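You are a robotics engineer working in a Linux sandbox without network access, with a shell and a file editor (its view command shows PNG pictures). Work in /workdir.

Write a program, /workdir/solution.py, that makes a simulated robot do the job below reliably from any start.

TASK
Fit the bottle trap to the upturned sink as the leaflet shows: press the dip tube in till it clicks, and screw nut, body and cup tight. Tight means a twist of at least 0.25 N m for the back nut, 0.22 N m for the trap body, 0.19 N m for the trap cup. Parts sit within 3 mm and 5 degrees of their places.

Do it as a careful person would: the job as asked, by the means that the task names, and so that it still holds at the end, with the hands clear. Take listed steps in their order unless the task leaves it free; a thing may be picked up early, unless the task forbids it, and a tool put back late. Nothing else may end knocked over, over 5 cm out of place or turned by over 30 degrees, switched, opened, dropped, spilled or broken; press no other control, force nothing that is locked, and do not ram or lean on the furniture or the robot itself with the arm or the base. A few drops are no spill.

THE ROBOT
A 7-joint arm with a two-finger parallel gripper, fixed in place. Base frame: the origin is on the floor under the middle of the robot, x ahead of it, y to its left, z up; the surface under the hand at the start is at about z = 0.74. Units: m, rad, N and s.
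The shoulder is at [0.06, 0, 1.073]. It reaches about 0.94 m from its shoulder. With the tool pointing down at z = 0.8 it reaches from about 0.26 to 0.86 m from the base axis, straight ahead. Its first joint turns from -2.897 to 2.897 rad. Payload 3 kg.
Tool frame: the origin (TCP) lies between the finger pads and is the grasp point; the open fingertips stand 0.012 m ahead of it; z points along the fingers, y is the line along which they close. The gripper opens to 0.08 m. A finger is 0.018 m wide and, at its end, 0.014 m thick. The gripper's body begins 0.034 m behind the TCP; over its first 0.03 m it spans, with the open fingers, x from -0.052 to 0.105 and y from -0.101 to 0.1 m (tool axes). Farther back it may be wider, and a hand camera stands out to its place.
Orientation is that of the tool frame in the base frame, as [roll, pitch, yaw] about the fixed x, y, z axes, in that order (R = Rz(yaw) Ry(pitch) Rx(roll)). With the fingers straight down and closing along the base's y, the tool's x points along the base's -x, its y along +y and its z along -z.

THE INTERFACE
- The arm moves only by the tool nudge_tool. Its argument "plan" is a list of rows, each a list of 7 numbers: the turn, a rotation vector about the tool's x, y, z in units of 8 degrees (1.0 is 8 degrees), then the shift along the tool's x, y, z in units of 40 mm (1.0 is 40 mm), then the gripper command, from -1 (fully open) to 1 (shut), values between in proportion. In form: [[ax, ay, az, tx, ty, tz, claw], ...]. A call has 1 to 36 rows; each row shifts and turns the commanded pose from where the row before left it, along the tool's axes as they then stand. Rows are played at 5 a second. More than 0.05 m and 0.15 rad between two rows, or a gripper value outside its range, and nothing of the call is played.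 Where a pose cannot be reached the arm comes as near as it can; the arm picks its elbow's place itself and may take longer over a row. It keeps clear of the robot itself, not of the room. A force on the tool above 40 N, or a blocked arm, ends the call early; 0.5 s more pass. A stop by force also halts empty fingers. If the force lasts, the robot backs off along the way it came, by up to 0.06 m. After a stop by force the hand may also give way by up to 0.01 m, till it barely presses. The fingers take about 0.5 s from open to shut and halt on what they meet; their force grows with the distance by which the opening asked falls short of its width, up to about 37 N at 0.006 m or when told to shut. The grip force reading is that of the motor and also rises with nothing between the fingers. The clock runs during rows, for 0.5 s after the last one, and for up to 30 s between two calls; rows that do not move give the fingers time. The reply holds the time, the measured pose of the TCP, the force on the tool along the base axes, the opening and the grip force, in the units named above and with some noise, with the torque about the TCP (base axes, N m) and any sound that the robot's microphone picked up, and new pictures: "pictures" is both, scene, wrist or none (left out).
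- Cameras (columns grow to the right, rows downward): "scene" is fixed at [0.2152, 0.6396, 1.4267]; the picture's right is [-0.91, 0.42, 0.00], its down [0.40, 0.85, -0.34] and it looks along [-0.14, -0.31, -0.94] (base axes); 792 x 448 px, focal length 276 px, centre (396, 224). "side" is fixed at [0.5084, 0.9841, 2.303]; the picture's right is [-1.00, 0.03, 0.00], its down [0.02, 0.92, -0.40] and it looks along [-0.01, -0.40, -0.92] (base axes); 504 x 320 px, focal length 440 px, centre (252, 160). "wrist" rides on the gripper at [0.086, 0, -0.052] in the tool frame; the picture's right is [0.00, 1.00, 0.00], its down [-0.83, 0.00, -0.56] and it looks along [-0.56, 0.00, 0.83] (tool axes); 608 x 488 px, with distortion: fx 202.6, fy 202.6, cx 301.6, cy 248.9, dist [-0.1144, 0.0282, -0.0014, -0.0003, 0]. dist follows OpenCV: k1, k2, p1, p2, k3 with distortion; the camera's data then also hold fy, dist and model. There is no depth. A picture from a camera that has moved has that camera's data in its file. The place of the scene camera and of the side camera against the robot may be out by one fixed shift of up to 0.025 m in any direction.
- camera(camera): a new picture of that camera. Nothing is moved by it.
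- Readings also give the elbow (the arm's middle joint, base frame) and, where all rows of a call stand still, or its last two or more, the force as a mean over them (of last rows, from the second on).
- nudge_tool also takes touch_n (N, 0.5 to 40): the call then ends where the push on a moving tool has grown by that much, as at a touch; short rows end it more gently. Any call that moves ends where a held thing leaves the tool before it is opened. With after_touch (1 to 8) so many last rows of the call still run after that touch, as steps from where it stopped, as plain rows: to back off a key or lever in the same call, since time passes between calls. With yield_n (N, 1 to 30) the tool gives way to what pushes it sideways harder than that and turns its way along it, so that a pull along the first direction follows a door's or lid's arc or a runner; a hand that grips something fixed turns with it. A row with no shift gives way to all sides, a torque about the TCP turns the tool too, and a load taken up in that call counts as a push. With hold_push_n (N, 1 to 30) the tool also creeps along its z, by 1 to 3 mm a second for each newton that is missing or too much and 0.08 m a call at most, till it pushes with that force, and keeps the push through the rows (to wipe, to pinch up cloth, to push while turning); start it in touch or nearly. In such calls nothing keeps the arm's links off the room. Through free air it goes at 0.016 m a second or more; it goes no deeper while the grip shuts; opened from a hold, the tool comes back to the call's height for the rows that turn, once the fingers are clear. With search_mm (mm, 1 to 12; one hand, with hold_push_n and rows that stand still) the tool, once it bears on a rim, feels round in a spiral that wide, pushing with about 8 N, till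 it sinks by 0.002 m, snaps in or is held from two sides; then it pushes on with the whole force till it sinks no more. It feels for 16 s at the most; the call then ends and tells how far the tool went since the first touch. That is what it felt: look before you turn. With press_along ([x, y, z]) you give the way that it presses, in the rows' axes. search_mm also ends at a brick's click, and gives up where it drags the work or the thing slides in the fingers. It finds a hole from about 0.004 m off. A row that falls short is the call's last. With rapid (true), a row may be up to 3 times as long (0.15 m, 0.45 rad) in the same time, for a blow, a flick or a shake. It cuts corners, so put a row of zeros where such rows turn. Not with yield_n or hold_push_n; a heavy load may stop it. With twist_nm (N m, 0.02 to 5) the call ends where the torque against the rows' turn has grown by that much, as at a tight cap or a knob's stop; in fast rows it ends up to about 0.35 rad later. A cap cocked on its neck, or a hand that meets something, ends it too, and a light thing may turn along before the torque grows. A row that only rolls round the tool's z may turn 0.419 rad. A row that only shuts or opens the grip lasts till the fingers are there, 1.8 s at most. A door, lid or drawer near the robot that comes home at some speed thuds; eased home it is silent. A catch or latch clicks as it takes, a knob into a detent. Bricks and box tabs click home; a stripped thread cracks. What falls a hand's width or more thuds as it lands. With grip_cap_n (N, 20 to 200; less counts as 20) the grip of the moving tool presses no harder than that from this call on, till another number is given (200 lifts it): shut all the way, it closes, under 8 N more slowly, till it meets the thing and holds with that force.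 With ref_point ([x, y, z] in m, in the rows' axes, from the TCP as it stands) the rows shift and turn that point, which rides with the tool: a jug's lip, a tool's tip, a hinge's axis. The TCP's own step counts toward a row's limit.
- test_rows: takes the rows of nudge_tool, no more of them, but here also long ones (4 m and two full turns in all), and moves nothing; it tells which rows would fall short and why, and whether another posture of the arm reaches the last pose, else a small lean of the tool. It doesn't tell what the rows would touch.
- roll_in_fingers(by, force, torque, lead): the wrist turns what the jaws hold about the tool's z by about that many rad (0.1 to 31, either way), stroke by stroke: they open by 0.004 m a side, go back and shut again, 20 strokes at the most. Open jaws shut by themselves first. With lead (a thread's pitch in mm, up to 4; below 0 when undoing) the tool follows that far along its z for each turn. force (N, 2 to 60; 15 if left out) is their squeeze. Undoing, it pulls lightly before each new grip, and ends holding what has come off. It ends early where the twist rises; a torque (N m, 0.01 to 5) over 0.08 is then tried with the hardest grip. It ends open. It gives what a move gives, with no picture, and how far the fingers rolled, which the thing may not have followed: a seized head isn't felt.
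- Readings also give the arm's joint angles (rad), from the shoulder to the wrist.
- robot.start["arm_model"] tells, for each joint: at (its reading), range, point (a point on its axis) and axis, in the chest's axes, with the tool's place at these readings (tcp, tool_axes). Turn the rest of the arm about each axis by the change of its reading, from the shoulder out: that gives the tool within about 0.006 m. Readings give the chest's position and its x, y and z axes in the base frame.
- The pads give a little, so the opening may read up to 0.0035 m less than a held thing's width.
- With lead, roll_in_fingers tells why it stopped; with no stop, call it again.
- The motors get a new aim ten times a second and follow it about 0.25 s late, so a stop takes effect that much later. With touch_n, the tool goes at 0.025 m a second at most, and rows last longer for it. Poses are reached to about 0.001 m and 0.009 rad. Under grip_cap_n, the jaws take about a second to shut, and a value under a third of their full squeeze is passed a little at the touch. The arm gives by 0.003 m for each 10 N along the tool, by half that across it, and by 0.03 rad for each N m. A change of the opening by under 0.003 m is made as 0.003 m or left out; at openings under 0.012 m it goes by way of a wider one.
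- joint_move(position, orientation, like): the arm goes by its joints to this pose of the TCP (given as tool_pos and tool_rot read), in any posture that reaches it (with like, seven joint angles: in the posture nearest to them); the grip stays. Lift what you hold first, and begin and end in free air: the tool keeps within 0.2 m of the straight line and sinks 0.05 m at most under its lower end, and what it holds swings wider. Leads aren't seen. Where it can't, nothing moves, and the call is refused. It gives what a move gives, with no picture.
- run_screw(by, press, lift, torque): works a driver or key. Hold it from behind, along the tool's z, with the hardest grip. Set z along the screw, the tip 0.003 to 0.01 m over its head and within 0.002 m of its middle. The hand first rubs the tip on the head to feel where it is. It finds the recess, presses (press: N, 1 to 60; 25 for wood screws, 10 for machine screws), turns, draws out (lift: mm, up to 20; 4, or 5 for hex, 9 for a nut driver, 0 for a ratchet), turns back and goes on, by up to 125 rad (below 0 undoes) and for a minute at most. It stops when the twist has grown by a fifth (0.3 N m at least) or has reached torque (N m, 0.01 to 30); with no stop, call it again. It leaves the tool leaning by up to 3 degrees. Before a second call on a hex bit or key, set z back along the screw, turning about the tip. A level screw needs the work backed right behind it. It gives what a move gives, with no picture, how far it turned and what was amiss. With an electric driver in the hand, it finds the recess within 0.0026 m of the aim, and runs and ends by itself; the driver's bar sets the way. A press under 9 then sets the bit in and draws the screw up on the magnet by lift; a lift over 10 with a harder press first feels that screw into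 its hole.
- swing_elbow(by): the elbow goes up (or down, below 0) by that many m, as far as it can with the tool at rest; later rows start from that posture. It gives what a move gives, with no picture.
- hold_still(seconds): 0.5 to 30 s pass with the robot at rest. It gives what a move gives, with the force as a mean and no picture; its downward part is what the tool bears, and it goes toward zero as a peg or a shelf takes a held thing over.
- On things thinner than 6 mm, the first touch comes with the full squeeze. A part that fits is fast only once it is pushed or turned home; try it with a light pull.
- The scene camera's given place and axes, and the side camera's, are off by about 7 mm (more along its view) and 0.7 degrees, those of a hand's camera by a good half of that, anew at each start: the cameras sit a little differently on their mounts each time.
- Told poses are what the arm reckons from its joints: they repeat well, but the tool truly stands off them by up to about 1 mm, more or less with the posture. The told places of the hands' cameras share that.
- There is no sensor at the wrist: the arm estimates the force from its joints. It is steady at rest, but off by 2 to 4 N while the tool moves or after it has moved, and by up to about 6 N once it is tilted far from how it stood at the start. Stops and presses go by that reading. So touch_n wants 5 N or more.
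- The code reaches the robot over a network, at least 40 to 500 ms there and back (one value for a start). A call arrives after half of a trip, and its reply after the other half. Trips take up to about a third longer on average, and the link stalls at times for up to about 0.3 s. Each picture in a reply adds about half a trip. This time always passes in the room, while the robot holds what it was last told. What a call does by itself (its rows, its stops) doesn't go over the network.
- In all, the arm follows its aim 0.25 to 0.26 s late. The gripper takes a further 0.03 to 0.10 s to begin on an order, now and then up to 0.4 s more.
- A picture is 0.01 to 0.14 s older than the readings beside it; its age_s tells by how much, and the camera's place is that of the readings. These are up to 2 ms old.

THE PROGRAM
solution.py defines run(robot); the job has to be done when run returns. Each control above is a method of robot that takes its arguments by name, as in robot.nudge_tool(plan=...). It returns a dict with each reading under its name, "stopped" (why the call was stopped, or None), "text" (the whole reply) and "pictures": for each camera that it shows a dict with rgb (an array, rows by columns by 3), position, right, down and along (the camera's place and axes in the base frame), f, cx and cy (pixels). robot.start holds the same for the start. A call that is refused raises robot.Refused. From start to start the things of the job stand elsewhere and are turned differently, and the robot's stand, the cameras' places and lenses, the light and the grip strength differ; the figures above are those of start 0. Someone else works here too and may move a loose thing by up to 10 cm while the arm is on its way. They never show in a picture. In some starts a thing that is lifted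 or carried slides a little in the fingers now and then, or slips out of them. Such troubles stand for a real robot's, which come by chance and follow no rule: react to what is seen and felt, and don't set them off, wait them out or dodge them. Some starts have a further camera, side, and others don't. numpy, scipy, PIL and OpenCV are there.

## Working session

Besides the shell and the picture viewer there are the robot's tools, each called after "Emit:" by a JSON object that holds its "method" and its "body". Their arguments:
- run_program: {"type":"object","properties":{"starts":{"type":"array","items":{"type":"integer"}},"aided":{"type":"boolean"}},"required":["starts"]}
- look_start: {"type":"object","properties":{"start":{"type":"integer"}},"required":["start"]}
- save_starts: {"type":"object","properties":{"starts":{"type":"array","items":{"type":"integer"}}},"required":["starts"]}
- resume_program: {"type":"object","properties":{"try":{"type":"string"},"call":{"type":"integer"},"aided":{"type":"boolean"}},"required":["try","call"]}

Start 0 reads:
clock: 0.0
tool_pos: [0.1945, 0.4532, 1.0259]
tool_rot: [3.141, 0.0, 3.142]
wrist_force: [0.0, 0.0, 0.0]
ft_torque: [0.0, 0.0, 0.0]
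opening: 0.0799
grip_force: 0.1
joint angles: [1.272, -0.168, 0.009, 2.386, 0.002, 0.925, 1.279]
elbow: [0.0682, 0.027, 1.3982]
chest position: [0.0001, 0.0002, 1.0732]
chest axes: [[1.0, 0.0, 0.0], [0.0, 1.0, 0.0], [0.0, 0.0, 1.0]]
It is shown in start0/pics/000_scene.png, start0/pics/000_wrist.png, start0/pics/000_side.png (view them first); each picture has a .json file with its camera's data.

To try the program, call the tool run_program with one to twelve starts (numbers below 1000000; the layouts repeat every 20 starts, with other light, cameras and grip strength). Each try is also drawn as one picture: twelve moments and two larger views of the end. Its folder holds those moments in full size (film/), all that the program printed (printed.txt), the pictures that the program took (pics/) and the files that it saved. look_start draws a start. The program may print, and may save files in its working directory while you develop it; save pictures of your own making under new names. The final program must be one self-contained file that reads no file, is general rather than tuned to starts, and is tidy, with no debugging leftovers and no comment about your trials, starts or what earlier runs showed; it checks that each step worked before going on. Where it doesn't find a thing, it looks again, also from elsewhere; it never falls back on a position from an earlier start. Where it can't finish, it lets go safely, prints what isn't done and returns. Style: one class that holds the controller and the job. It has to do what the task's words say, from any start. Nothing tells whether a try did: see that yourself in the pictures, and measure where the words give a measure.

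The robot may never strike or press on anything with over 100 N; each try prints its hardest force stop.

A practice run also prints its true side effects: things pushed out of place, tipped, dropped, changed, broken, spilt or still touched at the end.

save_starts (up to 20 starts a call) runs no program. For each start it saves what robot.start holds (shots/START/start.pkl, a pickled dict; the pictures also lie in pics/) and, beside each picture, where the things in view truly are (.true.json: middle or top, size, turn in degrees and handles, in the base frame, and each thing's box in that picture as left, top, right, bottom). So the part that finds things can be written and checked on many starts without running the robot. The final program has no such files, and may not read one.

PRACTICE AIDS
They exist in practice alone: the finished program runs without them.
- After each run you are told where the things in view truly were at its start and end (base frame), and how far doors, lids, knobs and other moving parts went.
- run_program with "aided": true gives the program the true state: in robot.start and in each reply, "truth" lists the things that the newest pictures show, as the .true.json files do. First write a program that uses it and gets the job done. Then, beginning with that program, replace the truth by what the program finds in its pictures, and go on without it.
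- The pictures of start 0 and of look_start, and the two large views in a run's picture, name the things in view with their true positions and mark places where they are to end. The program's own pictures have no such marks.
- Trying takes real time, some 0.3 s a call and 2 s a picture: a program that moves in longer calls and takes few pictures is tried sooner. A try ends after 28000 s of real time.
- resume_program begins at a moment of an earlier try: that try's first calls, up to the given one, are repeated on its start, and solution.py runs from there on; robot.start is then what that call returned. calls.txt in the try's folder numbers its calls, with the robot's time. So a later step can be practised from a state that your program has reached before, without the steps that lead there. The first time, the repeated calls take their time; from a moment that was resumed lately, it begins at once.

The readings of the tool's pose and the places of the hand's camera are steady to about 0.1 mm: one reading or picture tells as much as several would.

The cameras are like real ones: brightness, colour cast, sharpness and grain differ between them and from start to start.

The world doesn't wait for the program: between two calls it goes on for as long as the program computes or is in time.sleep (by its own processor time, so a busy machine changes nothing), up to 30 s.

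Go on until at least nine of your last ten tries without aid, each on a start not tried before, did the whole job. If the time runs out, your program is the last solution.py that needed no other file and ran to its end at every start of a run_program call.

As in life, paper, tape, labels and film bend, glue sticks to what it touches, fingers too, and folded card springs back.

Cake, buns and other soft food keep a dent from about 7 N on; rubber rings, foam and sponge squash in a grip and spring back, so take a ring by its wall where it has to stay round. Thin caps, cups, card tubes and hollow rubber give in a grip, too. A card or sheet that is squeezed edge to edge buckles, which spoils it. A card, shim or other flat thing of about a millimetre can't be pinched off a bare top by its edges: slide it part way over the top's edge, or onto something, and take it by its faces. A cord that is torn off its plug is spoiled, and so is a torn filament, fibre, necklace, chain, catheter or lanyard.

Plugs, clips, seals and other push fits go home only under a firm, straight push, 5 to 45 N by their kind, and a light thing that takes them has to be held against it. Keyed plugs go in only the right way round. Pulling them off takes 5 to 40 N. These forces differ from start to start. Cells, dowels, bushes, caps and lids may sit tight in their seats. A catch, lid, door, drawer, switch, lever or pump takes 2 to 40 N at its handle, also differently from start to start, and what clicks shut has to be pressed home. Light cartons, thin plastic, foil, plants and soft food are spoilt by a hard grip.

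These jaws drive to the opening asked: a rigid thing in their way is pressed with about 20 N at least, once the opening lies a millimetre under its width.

```bash
cd /workdir; ls -laR . | head -50; cat start0/pics/*.json; nproc; free -g; python3 -c "import cv2, scipy, numpy; print(cv2.__version__, scipy.__version__, numpy.__version__)"
```

```text
.:
total 16
drwxr-xr-x  4 agent agent 4096 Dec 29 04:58 .
drwxr-xr-x 22 root  root  4096 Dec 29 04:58 ..
drwxr-xr-x  2 agent agent 4096 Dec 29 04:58 pics
drwxr-xr-x  3 agent agent 4096 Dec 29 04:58 start0

./pics:
total 8
drwxr-xr-x 2 agent agent 4096 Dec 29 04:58 .
drwxr-xr-x 4 agent agent 4096 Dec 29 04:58 ..

./start0:
total 12
drwxr-xr-x 3 agent agent 4096 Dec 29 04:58 .
drwxr-xr-x 4 agent agent 4096 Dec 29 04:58 ..
drwxr-xr-x 2 agent agent 4096 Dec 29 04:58 pics

./start0/pics:
total 1184
drwxr-xr-x 2 agent agent   4096 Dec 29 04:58 .
drwxr-xr-x 3 agent agent   4096 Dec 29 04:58 ..
-rw-r--r-- 1 agent agent    197 Jan  1  1970 000_scene.json
-rw-r--r-- 1 agent agent 590424 Jan  1  1970 000_scene.png
-rw-r--r-- 1 agent agent    196 Jan  1  1970 000_side.json
-rw-r--r-- 1 agent agent 261940 Jan  1  1970 000_side.png
-rw-r--r-- 1 agent agent    275 Jan  1  1970 000_wrist.json
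-rw-r--r-- 1 agent agent 334883 Jan  1  1970 000_wrist.png
{"position": [0.2152, 0.6396, 1.4267], "right": [-0.9069, 0.4213, 0.0], "down": [0.3956, 0.8516, -0.3438], "along": [-0.1448, -0.3118, -0.939], "f": 276.1, "cx": 396.0, "cy": 224.0, "age_s": 0.044}{"position": [0.5084, 0.9841, 2.303], "right": [-0.9997, 0.0263, 0.0], "down": [0.024, 0.9155, -0.4016], "along": [-0.0105, -0.4015, -0.9158], "f": 439.6, "cx": 252.0, "cy": 160.0, "age_s": 0.041}{"position": [0.1089, 0.4527, 1.0784], "right": [-0.0007, 1.0, 0.0004], "down": [0.8272, 0.0004, 0.5619], "along": [0.5619, 0.0007, -0.8272], "f": 202.6, "cx": 301.6, "cy": 248.9, "fy": 202.6, "dist": [-0.1144, 0.0282, -0.0014, -0.0003, 0], "model": "radial", "age_s": 0.049}2
               total        used        free      shared  buff/cache   available
Mem:               3           0           3           0           0           3
Swap:              0           0           0
4.12.0 1.16.1 2.3.5
```

View /workdir/start0/pics/000_scene.png

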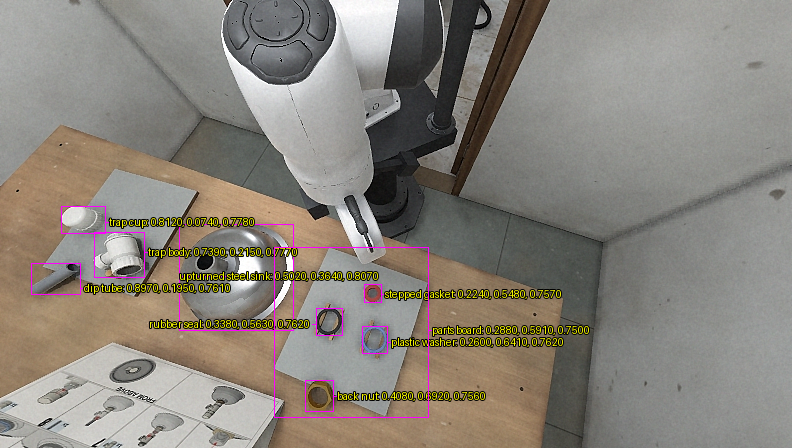

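View /workdir/start0/pics/000_wrist.png

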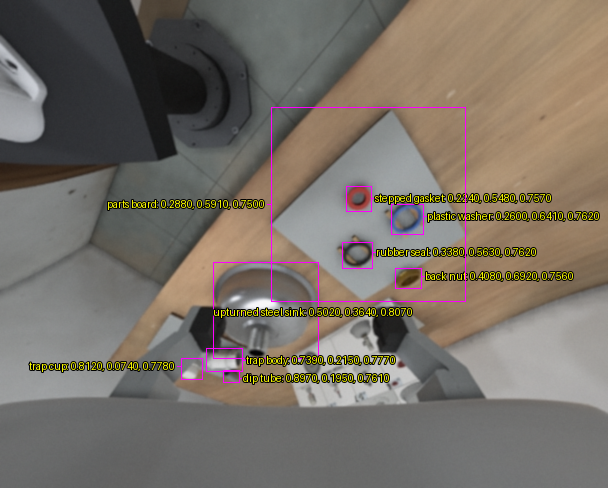

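View /workdir/start0/pics/000_side.png

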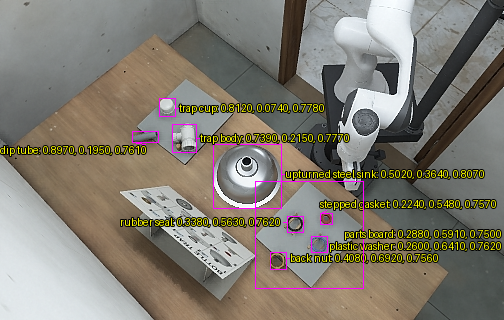

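Emit:
{"method": "save_starts", "body": {"starts": [0,1,2,3,4,5,6,7,8,9,10,11,12,13,14,15,16,17,18,19]}}

```text
shots/0: start.pkl, pics/000_scene.true.json, pics/000_wrist.true.json, pics/000_side.true.json
shots/1: start.pkl, pics/000_scene.true.json, pics/000_wrist.true.json
shots/2: start.pkl, pics/000_scene.true.json, pics/000_wrist.true.json
shots/3: start.pkl, pics/000_scene.true.json, pics/000_wrist.true.json
shots/4: start.pkl, pics/000_scene.true.json, pics/000_wrist.true.json, pics/000_side.true.json
shots/5: start.pkl, pics/000_scene.true.json, pics/000_wrist.true.json, pics/000_side.true.json
shots/6: start.pkl, pics/000_scene.true.json, pics/000_wrist.true.json
shots/7: start.pkl, pics/000_scene.true.json, pics/000_wrist.true.json, pics/000_side.true.json
shots/8: start.pkl, pics/000_scene.true.json, pics/000_wrist.true.json
shots/9: start.pkl, pics/000_scene.true.json, pics/000_wrist.true.json, pics/000_side.true.json
shots/10: start.pkl, pics/000_scene.true.json, pics/000_wrist.true.json, pics/000_side.true.json
shots/11: start.pkl, pics/000_scene.true.json, pics/000_wrist.true.json, pics/000_side.true.json
shots/12: start.pkl, pics/000_scene.true.json, pics/000_wrist.true.json
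shots/13: start.pkl, pics/000_scene.true.json, pics/000_wrist.true.json, pics/000_side.true.json
shots/14: start.pkl, pics/000_scene.true.json, pics/000_wrist.true.json
shots/15: start.pkl, pics/000_scene.true.json, pics/000_wrist.true.json
shots/16: start.pkl, pics/000_scene.true.json, pics/000_wrist.true.json
shots/17: start.pkl, pics/000_scene.true.json, pics/000_wrist.true.json, pics/000_side.true.json
shots/18: start.pkl, pics/000_scene.true.json, pics/000_wrist.true.json, pics/000_side.true.json
shots/19: start.pkl, pics/000_scene.true.json, pics/000_wrist.true.json, pics/000_side.true.json
```

Emit:
{"method": "look_start", "body": {"start": 1}}

```text
clock: 0.0
tool_pos: [0.4236, 0.2731, 1.0663]
tool_rot: [-3.141, 0.0, -3.141]
wrist_force: [0.0, 0.0, 0.0]
ft_torque: [0.0, 0.0, 0.0]
opening: 0.0799
grip_force: 0.1
joint angles: [0.621, -0.271, 0.023, 2.381, 0.007, 1.031, 0.639]
elbow: [0.0551, -0.0012, 1.4]
chest position: [-0.0, 0.0, 1.073]
chest axes: [[1.0, 0.0, 0.0], [0.0, 1.0, 0.0], [0.0, 0.0, 1.0]]
pictures: runs/002_start1/pics/000_scene.png, runs/002_start1/pics/000_wrist.png
```

```bash
cd /workdir; ls -R shots/0; cat shots/0/pics/000_scene.true.json; python3 -c "
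import pickle
d=pickle.load(open('shots/0/start.pkl','rb'))
for k,v in d.items():
    if k!='pictures': print(k,v)
    else:
        for c,p in v.items(): print(c,{a:(b if a!='rgb' else b.shape) for a,b in p.items()})
"
```

```text
shots/0:
pics
start.pkl

shots/0/pics:
000_scene.json
000_scene.png
000_scene.true.json
000_side.json
000_side.png
000_side.true.json
000_wrist.json
000_wrist.png
000_wrist.true.json
{"time_s": 0.0, "things": [{"name": "upturned steel sink", "centre": [0.502, 0.364, 0.807], "size": [0.26, 0.26, 0.134], "yaw": 26.0, "tilt": 0, "foot_top_z": [0.74, 0.874], "box": [179, 224, 293, 330]}, {"name": "rubber seal", "centre": [0.338, 0.563, 0.762], "size": [0.058, 0.058, 0.005], "yaw": -45.0, "tilt": 0, "foot_top_z": [0.76, 0.765], "box": [316, 308, 342, 335]}, {"name": "plastic washer", "centre": [0.26, 0.641, 0.762], "size": [0.056, 0.056, 0.004], "yaw": -45.0, "tilt": 0, "foot_top_z": [0.76, 0.764], "box": [362, 326, 387, 353]}, {"name": "stepped gasket", "centre": [0.224, 0.548, 0.757], "size": [0.04, 0.04, 0.011], "yaw": 44.0, "tilt": 0, "foot_top_z": [0.752, 0.763], "box": [364, 284, 381, 302]}, {"name": "back nut", "centre": [0.408, 0.692, 0.756], "size": [0.056, 0.059, 0.014], "yaw": -62.0, "tilt": 19, "foot_top_z": [0.737, 0.775], "box": [305, 380, 333, 411]}, {"name": "trap body", "centre": [0.739, 0.215, 0.777], "size": [0.084, 0.057, 0.096], "yaw": 6.0, "tilt": 89, "foot_top_z": [0.742, 0.813], "box": [94, 232, 144, 277]}, {"name": "dip tube", "centre": [0.897, 0.195, 0.761], "size": [0.026, 0.026, 0.098], "yaw": -46.0, "tilt": 80, "foot_top_z": [0.737, 0.785], "box": [31, 263, 80, 294]}, {"name": "trap cup", "centre": [0.812, 0.074, 0.778], "size": [0.058, 0.058, 0.053], "yaw": 148.0, "tilt": 0, "foot_top_z": [0.752, 0.805], "box": [61, 206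, 105, 233]}, {"name": "parts board", "centre": [0.288, 0.591, 0.75], "size": [0.26, 0.29, 0.02], "yaw": -45.0, "tilt": 0, "foot_top_z": [0.74, 0.76], "box": [274, 247, 428, 417]}]}stopped None
text clock: 0.0
tool_pos: [0.1945, 0.4532, 1.0259]
tool_rot: [3.141, 0.0, 3.142]
wrist_force: [0.0, 0.0, 0.0]
ft_torque: [0.0, 0.0, 0.0]
opening: 0.0799
grip_force: 0.1
joint angles: [1.272, -0.168, 0.009, 2.386, 0.002, 0.925, 1.279]
elbow: [0.0682, 0.027, 1.3982]
chest position: [0.0001, 0.0002, 1.0732]
chest axes: [[1.0, 0.0, 0.0], [0.0, 1.0, 0.0], [0.0, 0.0, 1.0]]
clock 0.0
tool_pos [0.1945, 0.4532, 1.0259]
tool_rot [3.141, 0.0, 3.142]
wrist_force [0.0, 0.0, 0.0]
ft_torque [0.0, 0.0, 0.0]
opening 0.0799
grip_force 0.1
joint angles [1.272, -0.168, 0.009, 2.386, 0.002, 0.925, 1.279]
elbow [0.0682, 0.027, 1.3982]
chest position [0.0001, 0.0002, 1.0732]
chest axes [[1.0, 0.0, 0.0], [0.0, 1.0, 0.0], [0.0, 0.0, 1.0]]
scene {'position': array([0.2152, 0.6396, 1.4267]), 'right': array([-0.9069,  0.4213,  0.    ]), 'down': array([ 0.3956,  0.8516, -0.3438]), 'along': array([-0.1448, -0.3118, -0.939 ]), 'f': 276.1, 'cx': 396.0, 'cy': 224.0, 'age_s': 0.044, 'rgb': (448, 792, 3)}
wrist {'position': array([0.1089, 0.4527, 1.0784]), 'right': array([-7.e-04,  1.e+00,  4.e-04]), 'down': array([8.272e-01, 4.000e-04, 5.619e-01]), 'along': array([ 5.619e-01,  7.000e-04, -8.272e-01]), 'f': 202.6, 'cx': 301.6, 'cy': 248.9, 'fy': 202.6, 'dist': array([-0.1144,  0.0282, -0.0014, -0.0003,  0.    ]), 'model': 'radial', 'age_s': 0.049, 'rgb': (488, 608, 3)}
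side {'position': array([0.5084, 0.9841, 2.303 ]), 'right': array([-0.9997,  0.0263,  0.    ]), 'down': array([ 0.024 ,  0.9155, -0.4016]), 'along': array([-0.0105, -0.4015, -0.9158]), 'f': 439.6, 'cx': 252.0, 'cy': 160.0, 'age_s': 0.041, 'rgb': (320, 504, 3)}
arm_model {'at': [1.27287, -0.16825, 0.00925, 2.38517, 0.00227, 0.9245, 1.27968], 'range': [[-2.86234, 2.86234], [-1.72788, 1.72788], [-2.86234, 2.86234], [0.10472, 3.03687], [-2.86234, 2.86234], [-0.57596, 3.12414], [-3.64774, 2.07694]], 'point': [[0.06, 0.0, 0.0], [0.06, 0.0, 0.0], [0.0445, -0.0506, 0.3115], [0.0676, 0.0274, 0.3254], [0.1694, 0.3688, 0.16], [0.1694, 0.3688, 0.16], [0.1945, 0.4531, 0.053]], 'axis': [[0.0, 0.0, 1.0], [-0.9559, 0.2936, 0.0], [-0.0492, -0.1602, 0.9859], [-0.9586, 0.2849, -0.0015], [0.2284, 0.7651, -0.6021], [-0.9582, 0.2862, 0.0003], [-0.0003, 0.0002, -1.0]], 'slides': [False, False, False, False, False, False, False], 'tcp': [0.1945, 0.4532, -0.047], 'tool_axes': [[-1.0, -0.0008, 0.0003], [-0.0008, 1.0, 0.0002], [-0.0003, 0.0002, -1.0]]}
```

View /workdir/runs/002_start1/pics/000_scene.png

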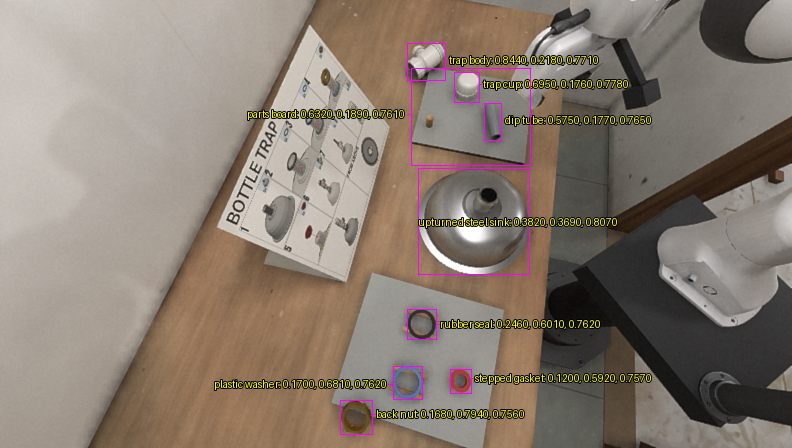

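```bash
cd /workdir; python3 -c "
import json,glob,pickle,numpy as np
for s in range(20):
    T={}
    for f in glob.glob(f'shots/{s}/pics/*.true.json'):
        for t in json.load(open(f))['things']: T.setdefault(t['name'],t)
    d=pickle.load(open(f'shots/{s}/start.pkl','rb'))
    print('==',s,d['tool_pos'],d['tool_rot'],d['chest position'],{c:(p['rgb'].shape[:2],round(p['f'])) for c,p in d['pictures'].items()})
    for n,t in sorted(T.items()): print('  ',n,t['centre'],t['size'],t['yaw'],t['tilt'],t['foot_top_z'],'r=%.2f'%np.hypot(*t['centre'][:2]),{k:v for k,v in t.items() if k not in ('name','centre','size','yaw','tilt','foot_top_z','box')} or '')
"
```

```text
== 0 [0.1945, 0.4532, 1.0259] [3.141, 0.0, 3.142] [0.0001, 0.0002, 1.0732] {'scene': ((448, 792), 276), 'wrist': ((488, 608), 203), 'side': ((320, 504), 440)}
   back nut [0.408, 0.692, 0.756] [0.056, 0.059, 0.014] -62.0 19 [0.737, 0.775] r=0.80 
   dip tube [0.897, 0.195, 0.761] [0.026, 0.026, 0.098] -46.0 80 [0.737, 0.785] r=0.92 
   parts board [0.288, 0.591, 0.75] [0.26, 0.29, 0.02] -45.0 0 [0.74, 0.76] r=0.66 
   plastic washer [0.26, 0.641, 0.762] [0.056, 0.056, 0.004] -45.0 0 [0.76, 0.764] r=0.69 
   rubber seal [0.338, 0.563, 0.762] [0.058, 0.058, 0.005] -45.0 0 [0.76, 0.765] r=0.66 
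   stepped gasket [0.224, 0.548, 0.757] [0.04, 0.04, 0.011] 44.0 0 [0.752, 0.763] r=0.59 
   trap body [0.739, 0.215, 0.777] [0.084, 0.057, 0.096] 6.0 89 [0.742, 0.813] r=0.77 
   trap cup [0.812, 0.074, 0.778] [0.058, 0.058, 0.053] 148.0 0 [0.752, 0.805] r=0.82 
   upturned steel sink [0.502, 0.364, 0.807] [0.26, 0.26, 0.134] 26.0 0 [0.74, 0.874] r=0.62 
== 1 [0.4236, 0.2731, 1.0663] [-3.141, 0.0, -3.141] [-0.0, 0.0, 1.073] {'scene': ((448, 792), 308), 'wrist': ((488, 608), 203)}
   back nut [0.168, 0.794, 0.756] [0.056, 0.059, 0.014] 81.0 21 [0.735, 0.778] r=0.81 
   dip tube [0.575, 0.177, 0.765] [0.026, 0.026, 0.098] 63.0 90 [0.752, 0.778] r=0.60 
   parts board [0.632, 0.189, 0.761] [0.26, 0.29, 0.042] -44.0 0 [0.74, 0.782] r=0.66 
   plastic washer [0.17, 0.681, 0.762] [0.056, 0.056, 0.004] -46.0 0 [0.76, 0.764] r=0.70 
   rubber seal [0.246, 0.601, 0.762] [0.058, 0.058, 0.005] -46.0 0 [0.76, 0.765] r=0.65 
   stepped gasket [0.12, 0.592, 0.757] [0.04, 0.04, 0.011] -108.0 0 [0.752, 0.763] r=0.60 
   trap body [0.844, 0.218, 0.771] [0.084, 0.057, 0.096] 3.0 80 [0.722, 0.82] r=0.87 
   trap cup [0.695, 0.176, 0.778] [0.058, 0.058, 0.053] 64.0 0 [0.752, 0.805] r=0.72 
   upturned steel sink [0.382, 0.369, 0.807] [0.26, 0.26, 0.134] 142.0 0 [0.74, 0.874] r=0.53 
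== 2 [0.3895, 0.1296, 1.0927] [-3.141, 0.0, -3.141] [-0.0001, 0.0002, 1.0729] {'scene': ((448, 792), 267), 'wrist': ((488, 608), 203)}
   back nut [0.245, 0.611, 0.759] [0.056, 0.059, 0.014] 132.0 0 [0.752, 0.766] r=0.66 
   dip tube [0.542, 0.235, 0.764] [0.026, 0.026, 0.098] -159.0 90 [0.747, 0.781] r=0.59 
   parts board [0.598, 0.216, 0.761] [0.26, 0.29, 0.042] -45.0 0 [0.74, 0.782] r=0.64 
   plastic washer [0.08, 0.713, 0.762] [0.056, 0.056, 0.004] -51.0 0 [0.76, 0.764] r=0.72 
   rubber seal [0.149, 0.628, 0.762] [0.058, 0.058, 0.005] -51.0 0 [0.76, 0.765] r=0.65 
   stepped gasket [0.205, 0.706, 0.757] [0.04, 0.04, 0.011] 142.0 0 [0.752, 0.763] r=0.74 
   trap body [0.517, 0.331, 0.772] [0.084, 0.057, 0.096] -142.0 107 [0.721, 0.824] r=0.61 
   trap cup [0.728, 0.204, 0.778] [0.058, 0.058, 0.053] -89.0 0 [0.752, 0.805] r=0.76 
   upturned steel sink [0.371, 0.442, 0.807] [0.26, 0.26, 0.134] -45.0 0 [0.74, 0.874] r=0.58 
== 3 [0.2639, 0.365, 1.024] [3.141, 0.0, -3.14] [0.0, 0.0001, 1.0728] {'scene': ((448, 792), 265), 'wrist': ((488, 608), 203)}
   back nut [0.312, 0.438, 0.757] [0.056, 0.059, 0.014] 35.0 23 [0.739, 0.776] r=0.54 
   dip tube [0.647, 0.189, 0.765] [0.026, 0.026, 0.098] -42.0 90 [0.752, 0.778] r=0.67 
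   parts board [0.28, 0.586, 0.75] [0.26, 0.29, 0.02] -51.0 0 [0.74, 0.76] r=0.65 
   plastic washer [0.257, 0.638, 0.762] [0.056, 0.056, 0.004] -51.0 0 [0.76, 0.764] r=0.69 
   rubber seal [0.326, 0.552, 0.762] [0.058, 0.058, 0.005] -51.0 0 [0.76, 0.765] r=0.64 
   stepped gasket [0.189, 0.577, 0.757] [0.04, 0.04, 0.011] -38.0 0 [0.752, 0.763] r=0.61 
   trap body [0.936, 0.147, 0.77] [0.084, 0.057, 0.096] -64.0 81 [0.722, 0.818] r=0.95 
   trap cup [0.821, 0.216, 0.778] [0.058, 0.058, 0.053] -11.0 0 [0.752, 0.805] r=0.85 
   upturned steel sink [0.513, 0.371, 0.807] [0.26, 0.26, 0.134] -41.0 0 [0.74, 0.874] r=0.63 
== 4 [0.2241, 0.3089, 1.0357] [-3.141, 0.0, -3.141] [0.0001, 0.0001, 1.0729] {'scene': ((448, 792), 240), 'wrist': ((488, 608), 203), 'side': ((320, 504), 149)}
   back nut [0.236, 0.702, 0.756] [0.056, 0.059, 0.014] -76.0 20 [0.737, 0.776] r=0.74 
   dip tube [0.613, 0.233, 0.765] [0.026, 0.026, 0.098] -11.0 90 [0.752, 0.778] r=0.66 
   parts board [0.105, 0.62, 0.75] [0.26, 0.29, 0.02] -55.0 0 [0.74, 0.76] r=0.63 
   plastic washer [0.086, 0.674, 0.762] [0.056, 0.056, 0.004] -55.0 0 [0.76, 0.764] r=0.68 
   rubber seal [0.149, 0.583, 0.762] [0.058, 0.058, 0.005] -55.0 0 [0.76, 0.765] r=0.60 
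   stepped gasket [0.122, 0.733, 0.757] [0.04, 0.04, 0.011] 123.0 0 [0.752, 0.763] r=0.74 
   trap body [0.501, 0.156, 0.777] [0.084, 0.057, 0.096] -10.0 89 [0.742, 0.813] r=0.52 
   trap cup [0.692, 0.185, 0.778] [0.058, 0.058, 0.053] -53.0 0 [0.752, 0.805] r=0.72 
   upturned steel sink [0.347, 0.353, 0.807] [0.26, 0.26, 0.134] 55.0 0 [0.74, 0.874] r=0.49 
== 5 [0.3531, 0.4343, 1.0296] [3.141, 0.0, -3.141] [-0.0001, 0.0001, 1.073] {'scene': ((448, 792), 316), 'wrist': ((488, 608), 203), 'side': ((320, 504), 202)}
   back nut [0.228, 0.788, 0.759] [0.056, 0.059, 0.014] -104.0 0 [0.752, 0.766] r=0.82 
   dip tube [0.696, 0.302, 0.765] [0.026, 0.026, 0.098] -40.0 90 [0.752, 0.778] r=0.76 
   leaflet [0.624, 0.678, 0.873] [0.42, 0.193, 0.265] -31.0 0 [0.74, 1.005] r=0.92 
   parts board [0.238, 0.62, 0.75] [0.26, 0.29, 0.02] -44.0 0 [0.74, 0.76] r=0.66 
   plastic washer [0.209, 0.669, 0.762] [0.056, 0.056, 0.004] -44.0 0 [0.76, 0.764] r=0.70 
   rubber seal [0.288, 0.592, 0.762] [0.058, 0.058, 0.005] -44.0 0 [0.76, 0.765] r=0.66 
   stepped gasket [0.162, 0.593, 0.757] [0.04, 0.04, 0.011] -137.0 0 [0.752, 0.763] r=0.61 
   trap body [0.644, 0.18, 0.777] [0.084, 0.057, 0.096] 86.0 89 [0.742, 0.813] r=0.67 
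   trap cup [0.77, 0.211, 0.778] [0.058, 0.058, 0.053] -175.0 0 [0.752, 0.805] r=0.80 
   upturned steel sink [0.455, 0.368, 0.807] [0.26, 0.26, 0.134] 126.0 0 [0.74, 0.874] r=0.59 
== 6 [-0.0123, 0.4972, 1.0489] [-3.141, 0.0, 3.141] [0.0, 0.0, 1.073] {'scene': ((448, 792), 318), 'wrist': ((488, 608), 203)}
   back nut [0.221, 0.783, 0.759] [0.056, 0.059, 0.014] 131.0 0 [0.752, 0.766] r=0.81 
   dip tube [0.885, 0.264, 0.765] [0.026, 0.026, 0.098] 37.0 90 [0.752, 0.778] r=0.92 
   parts board [0.277, 0.661, 0.75] [0.26, 0.29, 0.02] -48.0 0 [0.74, 0.76] r=0.72 
   plastic washer [0.251, 0.712, 0.762] [0.056, 0.056, 0.004] -48.0 0 [0.76, 0.764] r=0.75 
   rubber seal [0.325, 0.63, 0.762] [0.058, 0.058, 0.005] -48.0 0 [0.76, 0.765] r=0.71 
   stepped gasket [0.168, 0.699, 0.757] [0.04, 0.04, 0.011] 120.0 0 [0.752, 0.763] r=0.72 
   trap body [0.648, 0.167, 0.777] [0.084, 0.057, 0.096] -5.0 89 [0.742, 0.813] r=0.67 
   trap cup [0.774, 0.134, 0.778] [0.058, 0.058, 0.053] 129.0 0 [0.752, 0.805] r=0.79 
   upturned steel sink [0.495, 0.426, 0.807] [0.26, 0.26, 0.134] 37.0 0 [0.74, 0.874] r=0.65 
== 7 [-0.045, 0.4109, 1.0956] [-3.141, 0.0, -3.14] [-0.0, 0.0, 1.073] {'scene': ((448, 792), 270), 'wrist': ((488, 608), 203), 'side': ((320, 504), 421)}
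   back nut [0.26, 0.758, 0.755] [0.056, 0.059, 0.014] 59.0 18 [0.737, 0.773] r=0.80 
   dip tube [0.774, 0.214, 0.764] [0.026, 0.026, 0.098] -161.0 90 [0.747, 0.781] r=0.80 
   plastic washer [0.093, 0.734, 0.762] [0.056, 0.056, 0.004] -49.0 0 [0.76, 0.764] r=0.74 
   rubber seal [0.165, 0.65, 0.762] [0.058, 0.058, 0.005] -49.0 0 [0.76, 0.765] r=0.67 
   stepped gasket [0.154, 0.834, 0.757] [0.04, 0.04, 0.011] -139.0 0 [0.752, 0.763] r=0.85 
   trap body [0.537, 0.299, 0.777] [0.084, 0.057, 0.096] -77.0 90 [0.742, 0.812] r=0.61 
   trap cup [0.687, 0.189, 0.778] [0.058, 0.058, 0.053] -137.0 0 [0.752, 0.805] r=0.71 
   upturned steel sink [0.298, 0.383, 0.807] [0.26, 0.26, 0.134] -46.0 0 [0.74, 0.874] r=0.49 
== 8 [0.257, 0.4559, 1.0891] [-3.141, 0.0, 3.14] [-0.0001, -0.0, 1.0729] {'scene': ((448, 792), 290), 'wrist': ((488, 608), 203)}
   back nut [0.376, 0.654, 0.758] [0.056, 0.059, 0.014] 138.0 25 [0.738, 0.778] r=0.75 
   dip tube [0.636, 0.115, 0.765] [0.026, 0.026, 0.098] 91.0 90 [0.752, 0.778] r=0.65 
   parts board [0.252, 0.57, 0.75] [0.26, 0.29, 0.02] -47.0 0 [0.74, 0.76] r=0.62 
   plastic washer [0.226, 0.621, 0.762] [0.056, 0.056, 0.004] -47.0 0 [0.76, 0.764] r=0.66 
   rubber seal [0.3, 0.54, 0.762] [0.058, 0.058, 0.005] -47.0 0 [0.76, 0.765] r=0.62 
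   stepped gasket [0.183, 0.512, 0.757] [0.04, 0.04, 0.011] 4.0 0 [0.752, 0.763] r=0.54 
   trap body [0.643, 0.257, 0.771] [0.084, 0.057, 0.096] 77.0 79 [0.721, 0.82] r=0.69 
   trap cup [0.75, 0.106, 0.778] [0.058, 0.058, 0.053] 148.0 0 [0.752, 0.805] r=0.76 
   upturned steel sink [0.473, 0.375, 0.807] [0.26, 0.26, 0.134] -44.0 0 [0.74, 0.874] r=0.60 
== 9 [0.1735, 0.4463, 1.0358] [-3.142, 0.002, -3.138] [0.0001, -0.0, 1.073] {'scene': ((448, 792), 354), 'wrist': ((488, 608), 203), 'side': ((320, 504), 440)}
   back nut [0.302, 0.634, 0.759] [0.056, 0.059, 0.014] -71.0 0 [0.752, 0.766] r=0.70 
   dip tube [0.648, 0.248, 0.765] [0.026, 0.026, 0.098] 106.0 90 [0.752, 0.778] r=0.69 
   parts board [0.155, 0.63, 0.75] [0.26, 0.29, 0.02] -51.0 0 [0.74, 0.76] r=0.65 
   plastic washer [0.132, 0.683, 0.762] [0.056, 0.056, 0.004] -51.0 0 [0.76, 0.764] r=0.70 
   rubber seal [0.201, 0.597, 0.762] [0.058, 0.058, 0.005] -51.0 0 [0.76, 0.765] r=0.63 
   stepped gasket [0.182, 0.734, 0.757] [0.04, 0.04, 0.011] 54.0 0 [0.752, 0.763] r=0.76 
   trap body [0.513, 0.237, 0.775] [0.084, 0.057, 0.096] -9.0 77 [0.731, 0.82] r=0.57 
   trap cup [0.767, 0.205, 0.778] [0.058, 0.058, 0.053] -17.0 0 [0.752, 0.805] r=0.79 
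   upturned steel sink [0.394, 0.44, 0.807] [0.26, 0.26, 0.134] -47.0 0 [0.74, 0.874] r=0.59 
== 10 [0.4005, 0.0907, 1.0944] [3.141, 0.0, 3.141] [0.0001, 0.0001, 1.0731] {'scene': ((448, 792), 278), 'wrist': ((488, 608), 203), 'side': ((320, 504), 430)}
   back nut [0.339, 0.548, 0.756] [0.056, 0.059, 0.014] 60.0 21 [0.737, 0.775] r=0.64 
   dip tube [0.581, 0.207, 0.764] [0.026, 0.026, 0.098] 35.0 90 [0.747, 0.781] r=0.62 
   parts board [0.653, 0.139, 0.761] [0.26, 0.29, 0.042] -41.0 0 [0.74, 0.782] r=0.67 
   plastic washer [0.172, 0.651, 0.762] [0.056, 0.056, 0.004] -41.0 0 [0.76, 0.764] r=0.67 
   rubber seal [0.255, 0.579, 0.762] [0.058, 0.058, 0.005] -41.0 0 [0.76, 0.765] r=0.63 
   stepped gasket [0.217, 0.759, 0.757] [0.04, 0.04, 0.011] -105.0 0 [0.752, 0.763] r=0.79 
   trap body [0.499, 0.137, 0.776] [0.084, 0.057, 0.096] -155.0 92 [0.74, 0.812] r=0.52 
   trap cup [0.799, 0.16, 0.778] [0.058, 0.058, 0.053] -152.0 0 [0.752, 0.805] r=0.81 
   upturned steel sink [0.46, 0.376, 0.807] [0.26, 0.26, 0.134] 136.0 0 [0.74, 0.874] r=0.59 
== 11 [0.368, 0.3161, 1.0623] [3.142, 0.0, -3.14] [0.0001, 0.0001, 1.073] {'scene': ((448, 792), 306), 'wrist': ((488, 608), 203), 'side': ((320, 504), 175)}
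   back nut [0.12, 0.77, 0.756] [0.056, 0.059, 0.014] -79.0 20 [0.736, 0.776] r=0.78 
   dip tube [0.761, 0.121, 0.764] [0.026, 0.026, 0.098] -170.0 90 [0.747, 0.781] r=0.77 
   leaflet [0.648, 0.561, 0.873] [0.42, 0.193, 0.265] -48.0 0 [0.74, 1.005] r=0.86 
   parts board [0.639, 0.171, 0.761] [0.26, 0.29, 0.042] -41.0 0 [0.74, 0.782] r=0.66 
   plastic washer [0.152, 0.682, 0.762] [0.056, 0.056, 0.004] -45.0 0 [0.76, 0.764] r=0.70 
   rubber seal [0.23, 0.605, 0.762] [0.058, 0.058, 0.005] -45.0 0 [0.76, 0.765] r=0.65 
   stepped gasket [0.098, 0.598, 0.757] [0.04, 0.04, 0.011] -86.0 0 [0.752, 0.763] r=0.61 
   trap body [0.573, 0.228, 0.777] [0.084, 0.057, 0.096] 58.0 89 [0.742, 0.813] r=0.62 
   trap cup [0.68, 0.131, 0.778] [0.058, 0.058, 0.053] -115.0 0 [0.752, 0.805] r=0.69 
   upturned steel sink [0.383, 0.415, 0.807] [0.26, 0.26, 0.134] -52.0 0 [0.74, 0.874] r=0.56 
== 12 [0.5226, 0.0241, 1.0935] [3.142, 0.0, -3.142] [0.0, -0.0001, 1.073] {'scene': ((448, 792), 240), 'wrist': ((488, 608), 203)}
   back nut [0.394, 0.684, 0.759] [0.056, 0.059, 0.014] 178.0 0 [0.752, 0.766] r=0.79 
   dip tube [0.858, 0.29, 0.752] [0.026, 0.026, 0.098] -114.0 90 [0.735, 0.769] r=0.91 
   parts board [0.714, 0.15, 0.761] [0.26, 0.29, 0.042] -41.0 0 [0.74, 0.782] r=0.73 
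   plastic washer [0.251, 0.668, 0.762] [0.056, 0.056, 0.004] -47.0 0 [0.76, 0.764] r=0.71 
   rubber seal [0.326, 0.587, 0.762] [0.058, 0.058, 0.005] -47.0 0 [0.76, 0.765] r=0.67 
   stepped gasket [0.251, 0.565, 0.757] [0.04, 0.04, 0.011] -8.0 0 [0.752, 0.763] r=0.62 
   trap body [0.666, 0.174, 0.777] [0.084, 0.057, 0.096] 34.0 89 [0.742, 0.813] r=0.69 
   trap cup [0.774, 0.094, 0.778] [0.058, 0.058, 0.053] -13.0 0 [0.752, 0.805] r=0.78 
   upturned steel sink [0.491, 0.37, 0.807] [0.26, 0.26, 0.134] -50.0 0 [0.74, 0.874] r=0.61 
== 13 [0.163, 0.379, 1.0882] [3.14, 0.002, 3.14] [0.0001, 0.0001, 1.073] {'scene': ((448, 792), 302), 'wrist': ((488, 608), 203), 'side': ((320, 504), 440)}
   back nut [0.346, 0.503, 0.759] [0.056, 0.059, 0.014] 29.0 0 [0.752, 0.766] r=0.61 
   dip tube [0.61, 0.051, 0.765] [0.026, 0.026, 0.098] -96.0 90 [0.752, 0.778] r=0.61 
   parts board [0.213, 0.488, 0.75] [0.26, 0.29, 0.02] -38.0 0 [0.74, 0.76] r=0.53 
   plastic washer [0.179, 0.534, 0.762] [0.056, 0.056, 0.004] -38.0 0 [0.76, 0.764] r=0.56 
   rubber seal [0.265, 0.466, 0.762] [0.058, 0.058, 0.005] -38.0 0 [0.76, 0.765] r=0.54 
   stepped gasket [0.155, 0.464, 0.757] [0.04, 0.04, 0.011] 29.0 0 [0.752, 0.763] r=0.49 
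   trap body [0.7, 0.087, 0.777] [0.084, 0.057, 0.096] -141.0 89 [0.742, 0.813] r=0.71 
   trap cup [0.855, 0.025, 0.778] [0.058, 0.058, 0.053] -68.0 0 [0.752, 0.805] r=0.86 
   upturned steel sink [0.441, 0.226, 0.807] [0.26, 0.26, 0.134] -72.0 0 [0.74, 0.874] r=0.50 
== 14 [0.349, -0.1609, 1.0836] [3.142, 0.0, -3.14] [0.0, -0.0, 1.073] {'scene': ((448, 792), 314), 'wrist': ((488, 608), 203)}
   back nut [0.621, 0.18, 0.759] [0.056, 0.059, 0.014] 76.0 0 [0.752, 0.766] r=0.65 
   dip tube [0.63, -0.519, 0.752] [0.026, 0.026, 0.098] 5.0 90 [0.735, 0.769] r=0.82 
   plastic washer [0.493, 0.263, 0.762] [0.056, 0.056, 0.004] -88.0 0 [0.76, 0.764] r=0.56 
   rubber seal [0.497, 0.153, 0.762] [0.058, 0.058, 0.005] -88.0 0 [0.76, 0.765] r=0.52 
   stepped gasket [0.416, 0.218, 0.757] [0.04, 0.04, 0.011] -123.0 0 [0.752, 0.763] r=0.47 
   trap body [0.504, -0.32, 0.774] [0.084, 0.057, 0.096] -152.0 101 [0.735, 0.813] r=0.60 
   trap cup [0.572, -0.444, 0.778] [0.058, 0.058, 0.053] 83.0 0 [0.752, 0.805] r=0.72 
   upturned steel sink [0.46, -0.121, 0.807] [0.26, 0.26, 0.134] -85.0 0 [0.74, 0.874] r=0.48 
== 15 [0.3944, 0.2814, 1.0589] [-3.141, -0.005, 3.14] [0.0001, 0.0002, 1.073] {'scene': ((448, 792), 323), 'wrist': ((488, 608), 203)}
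   back nut [0.508, 0.392, 0.756] [0.056, 0.059, 0.014] -24.0 20 [0.736, 0.776] r=0.64 
   dip tube [0.525, -0.492, 0.764] [0.026, 0.026, 0.098] 78.0 90 [0.747, 0.781] r=0.72 
   parts board [0.448, 0.254, 0.75] [0.26, 0.29, 0.02] -91.0 0 [0.74, 0.76] r=0.51 
   plastic washer [0.464, 0.308, 0.762] [0.056, 0.056, 0.004] -91.0 0 [0.76, 0.764] r=0.56 
   rubber seal [0.462, 0.198, 0.762] [0.058, 0.058, 0.005] -91.0 0 [0.76, 0.765] r=0.50 
   stepped gasket [0.564, 0.241, 0.757] [0.04, 0.04, 0.011] 30.0 0 [0.752, 0.763] r=0.61 
   trap body [0.544, -0.331, 0.777] [0.084, 0.057, 0.096] -162.0 89 [0.742, 0.813] r=0.64 
   trap cup [0.449, -0.364, 0.778] [0.058, 0.058, 0.053] -120.0 0 [0.752, 0.805] r=0.58 
   upturned steel sink [0.467, -0.064, 0.807] [0.26, 0.26, 0.134] -86.0 0 [0.74, 0.874] r=0.47 
== 16 [0.3725, 0.418, 1.0605] [-3.141, 0.0, 3.142] [-0.0, 0.0, 1.073] {'scene': ((448, 792), 312), 'wrist': ((488, 608), 203)}
   back nut [0.459, 0.546, 0.759] [0.056, 0.059, 0.014] -61.0 0 [0.752, 0.766] r=0.71 
   dip tube [0.667, 0.082, 0.765] [0.026, 0.026, 0.098] -81.0 90 [0.752, 0.778] r=0.67 
   parts board [0.31, 0.56, 0.75] [0.26, 0.29, 0.02] -48.0 0 [0.74, 0.76] r=0.64 
   plastic washer [0.285, 0.611, 0.762] [0.056, 0.056, 0.004] -48.0 0 [0.76, 0.764] r=0.67 
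   rubber seal [0.358, 0.528, 0.762] [0.058, 0.058, 0.005] -48.0 0 [0.76, 0.765] r=0.64 
   stepped gasket [0.247, 0.542, 0.757] [0.04, 0.04, 0.011] -98.0 0 [0.752, 0.763] r=0.60 
   trap body [0.661, 0.193, 0.773] [0.084, 0.057, 0.096] -72.0 100 [0.736, 0.811] r=0.69 
   trap cup [0.835, 0.161, 0.778] [0.058, 0.058, 0.053] -31.0 0 [0.752, 0.805] r=0.85 
   upturned steel sink [0.507, 0.326, 0.807] [0.26, 0.26, 0.134] -49.0 0 [0.74, 0.874] r=0.60 
== 17 [0.413, 0.2686, 1.1175] [-3.142, 0.0, 3.141] [-0.0001, 0.0002, 1.0729] {'scene': ((448, 792), 262), 'wrist': ((488, 608), 203), 'side': ((320, 504), 440)}
   back nut [0.281, 0.641, 0.759] [0.056, 0.059, 0.014] 124.0 0 [0.752, 0.766] r=0.70 
   dip tube [0.616, 0.282, 0.765] [0.026, 0.026, 0.098] -72.0 90 [0.752, 0.778] r=0.68 
   plastic washer [0.101, 0.662, 0.762] [0.056, 0.056, 0.004] -42.0 0 [0.76, 0.764] r=0.67 
   rubber seal [0.183, 0.589, 0.762] [0.058, 0.058, 0.005] -42.0 0 [0.76, 0.765] r=0.62 
   stepped gasket [0.121, 0.738, 0.757] [0.04, 0.04, 0.011] 2.0 0 [0.752, 0.763] r=0.75 
   trap body [0.518, 0.182, 0.774] [0.084, 0.057, 0.096] 156.0 89 [0.731, 0.818] r=0.55 
   trap cup [0.709, 0.235, 0.778] [0.058, 0.058, 0.053] 162.0 0 [0.752, 0.805] r=0.75 
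   upturned steel sink [0.381, 0.417, 0.807] [0.26, 0.26, 0.134] -47.0 0 [0.74, 0.874] r=0.56 
== 18 [0.4189, 0.2395, 1.1059] [3.142, 0.0, 3.142] [0.0, 0.0001, 1.0731] {'scene': ((448, 792), 240), 'wrist': ((488, 608), 203), 'side': ((320, 504), 184)}
   back nut [0.129, 0.535, 0.759] [0.056, 0.059, 0.014] -166.0 0 [0.752, 0.766] r=0.55 
   dip tube [0.646, 0.264, 0.765] [0.026, 0.026, 0.098] 22.0 90 [0.752, 0.778] r=0.70 
   parts board [0.61, 0.129, 0.761] [0.26, 0.29, 0.042] -37.0 0 [0.74, 0.782] r=0.62 
   plastic washer [0.119, 0.662, 0.762] [0.056, 0.056, 0.004] -45.0 0 [0.76, 0.764] r=0.67 
   rubber seal [0.197, 0.584, 0.762] [0.058, 0.058, 0.005] -45.0 0 [0.76, 0.765] r=0.62 
   stepped gasket [0.052, 0.608, 0.757] [0.04, 0.04, 0.011] 111.0 0 [0.752, 0.763] r=0.61 
   trap body [0.467, 0.129, 0.776] [0.084, 0.057, 0.096] -178.0 89 [0.737, 0.815] r=0.48 
   trap cup [0.618, 0.169, 0.778] [0.058, 0.058, 0.053] -9.0 0 [0.752, 0.805] r=0.64 
   upturned steel sink [0.367, 0.391, 0.807] [0.26, 0.26, 0.134] -38.0 0 [0.74, 0.874] r=0.54 
== 19 [0.4009, 0.0881, 1.074] [3.141, 0.0, 3.142] [-0.0, 0.0001, 1.073] {'scene': ((448, 792), 319), 'wrist': ((488, 608), 203), 'side': ((320, 504), 184)}
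   back nut [0.249, 0.418, 0.759] [0.056, 0.059, 0.014] 170.0 0 [0.752, 0.766] r=0.49 
   dip tube [0.676, 0.182, 0.764] [0.026, 0.026, 0.098] -171.0 90 [0.747, 0.781] r=0.70 
   parts board [0.698, 0.107, 0.761] [0.26, 0.29, 0.042] -48.0 0 [0.74, 0.782] r=0.71 
   plastic washer [0.22, 0.597, 0.762] [0.056, 0.056, 0.004] -53.0 0 [0.76, 0.764] r=0.64 
   rubber seal [0.285, 0.509, 0.762] [0.058, 0.058, 0.005] -53.0 0 [0.76, 0.765] r=0.58 
   stepped gasket [0.331, 0.634, 0.757] [0.04, 0.04, 0.011] 119.0 0 [0.752, 0.763] r=0.72 
   trap body [0.614, 0.239, 0.77] [0.084, 0.057, 0.096] 56.0 81 [0.722, 0.818] r=0.66 
   trap cup [0.834, 0.074, 0.778] [0.058, 0.058, 0.053] 0.0 0 [0.752, 0.805] r=0.84 
   upturned steel sink [0.48, 0.354, 0.807] [0.26, 0.26, 0.134] -42.0 0 [0.74, 0.874] r=0.60 
```

```bash
cd /workdir; mkdir -p dev; python3 -c "
import pickle,numpy as np,cv2
for k in range(0,20,6):
    ims=[]
    for s in range(k,min(k+6,20)):
        d=pickle.load(open(f'shots/{s}/start.pkl','rb'))
        im=d['pictures']['scene']['rgb'][:,:,::-1].copy()
        im=cv2.resize(im,(792,448))
        cv2.putText(im,str(s),(5,25),0,1,(0,0,255),2)
        ims.append(im)
    while len(ims)<6: ims.append(ims[0]*0)
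    cv2.imwrite(f'dev/scene{k}.png',np.vstack([np.hstack(ims[i:i+2]) for i in (0,2,4)]))
"
```

```text
(no output)
```

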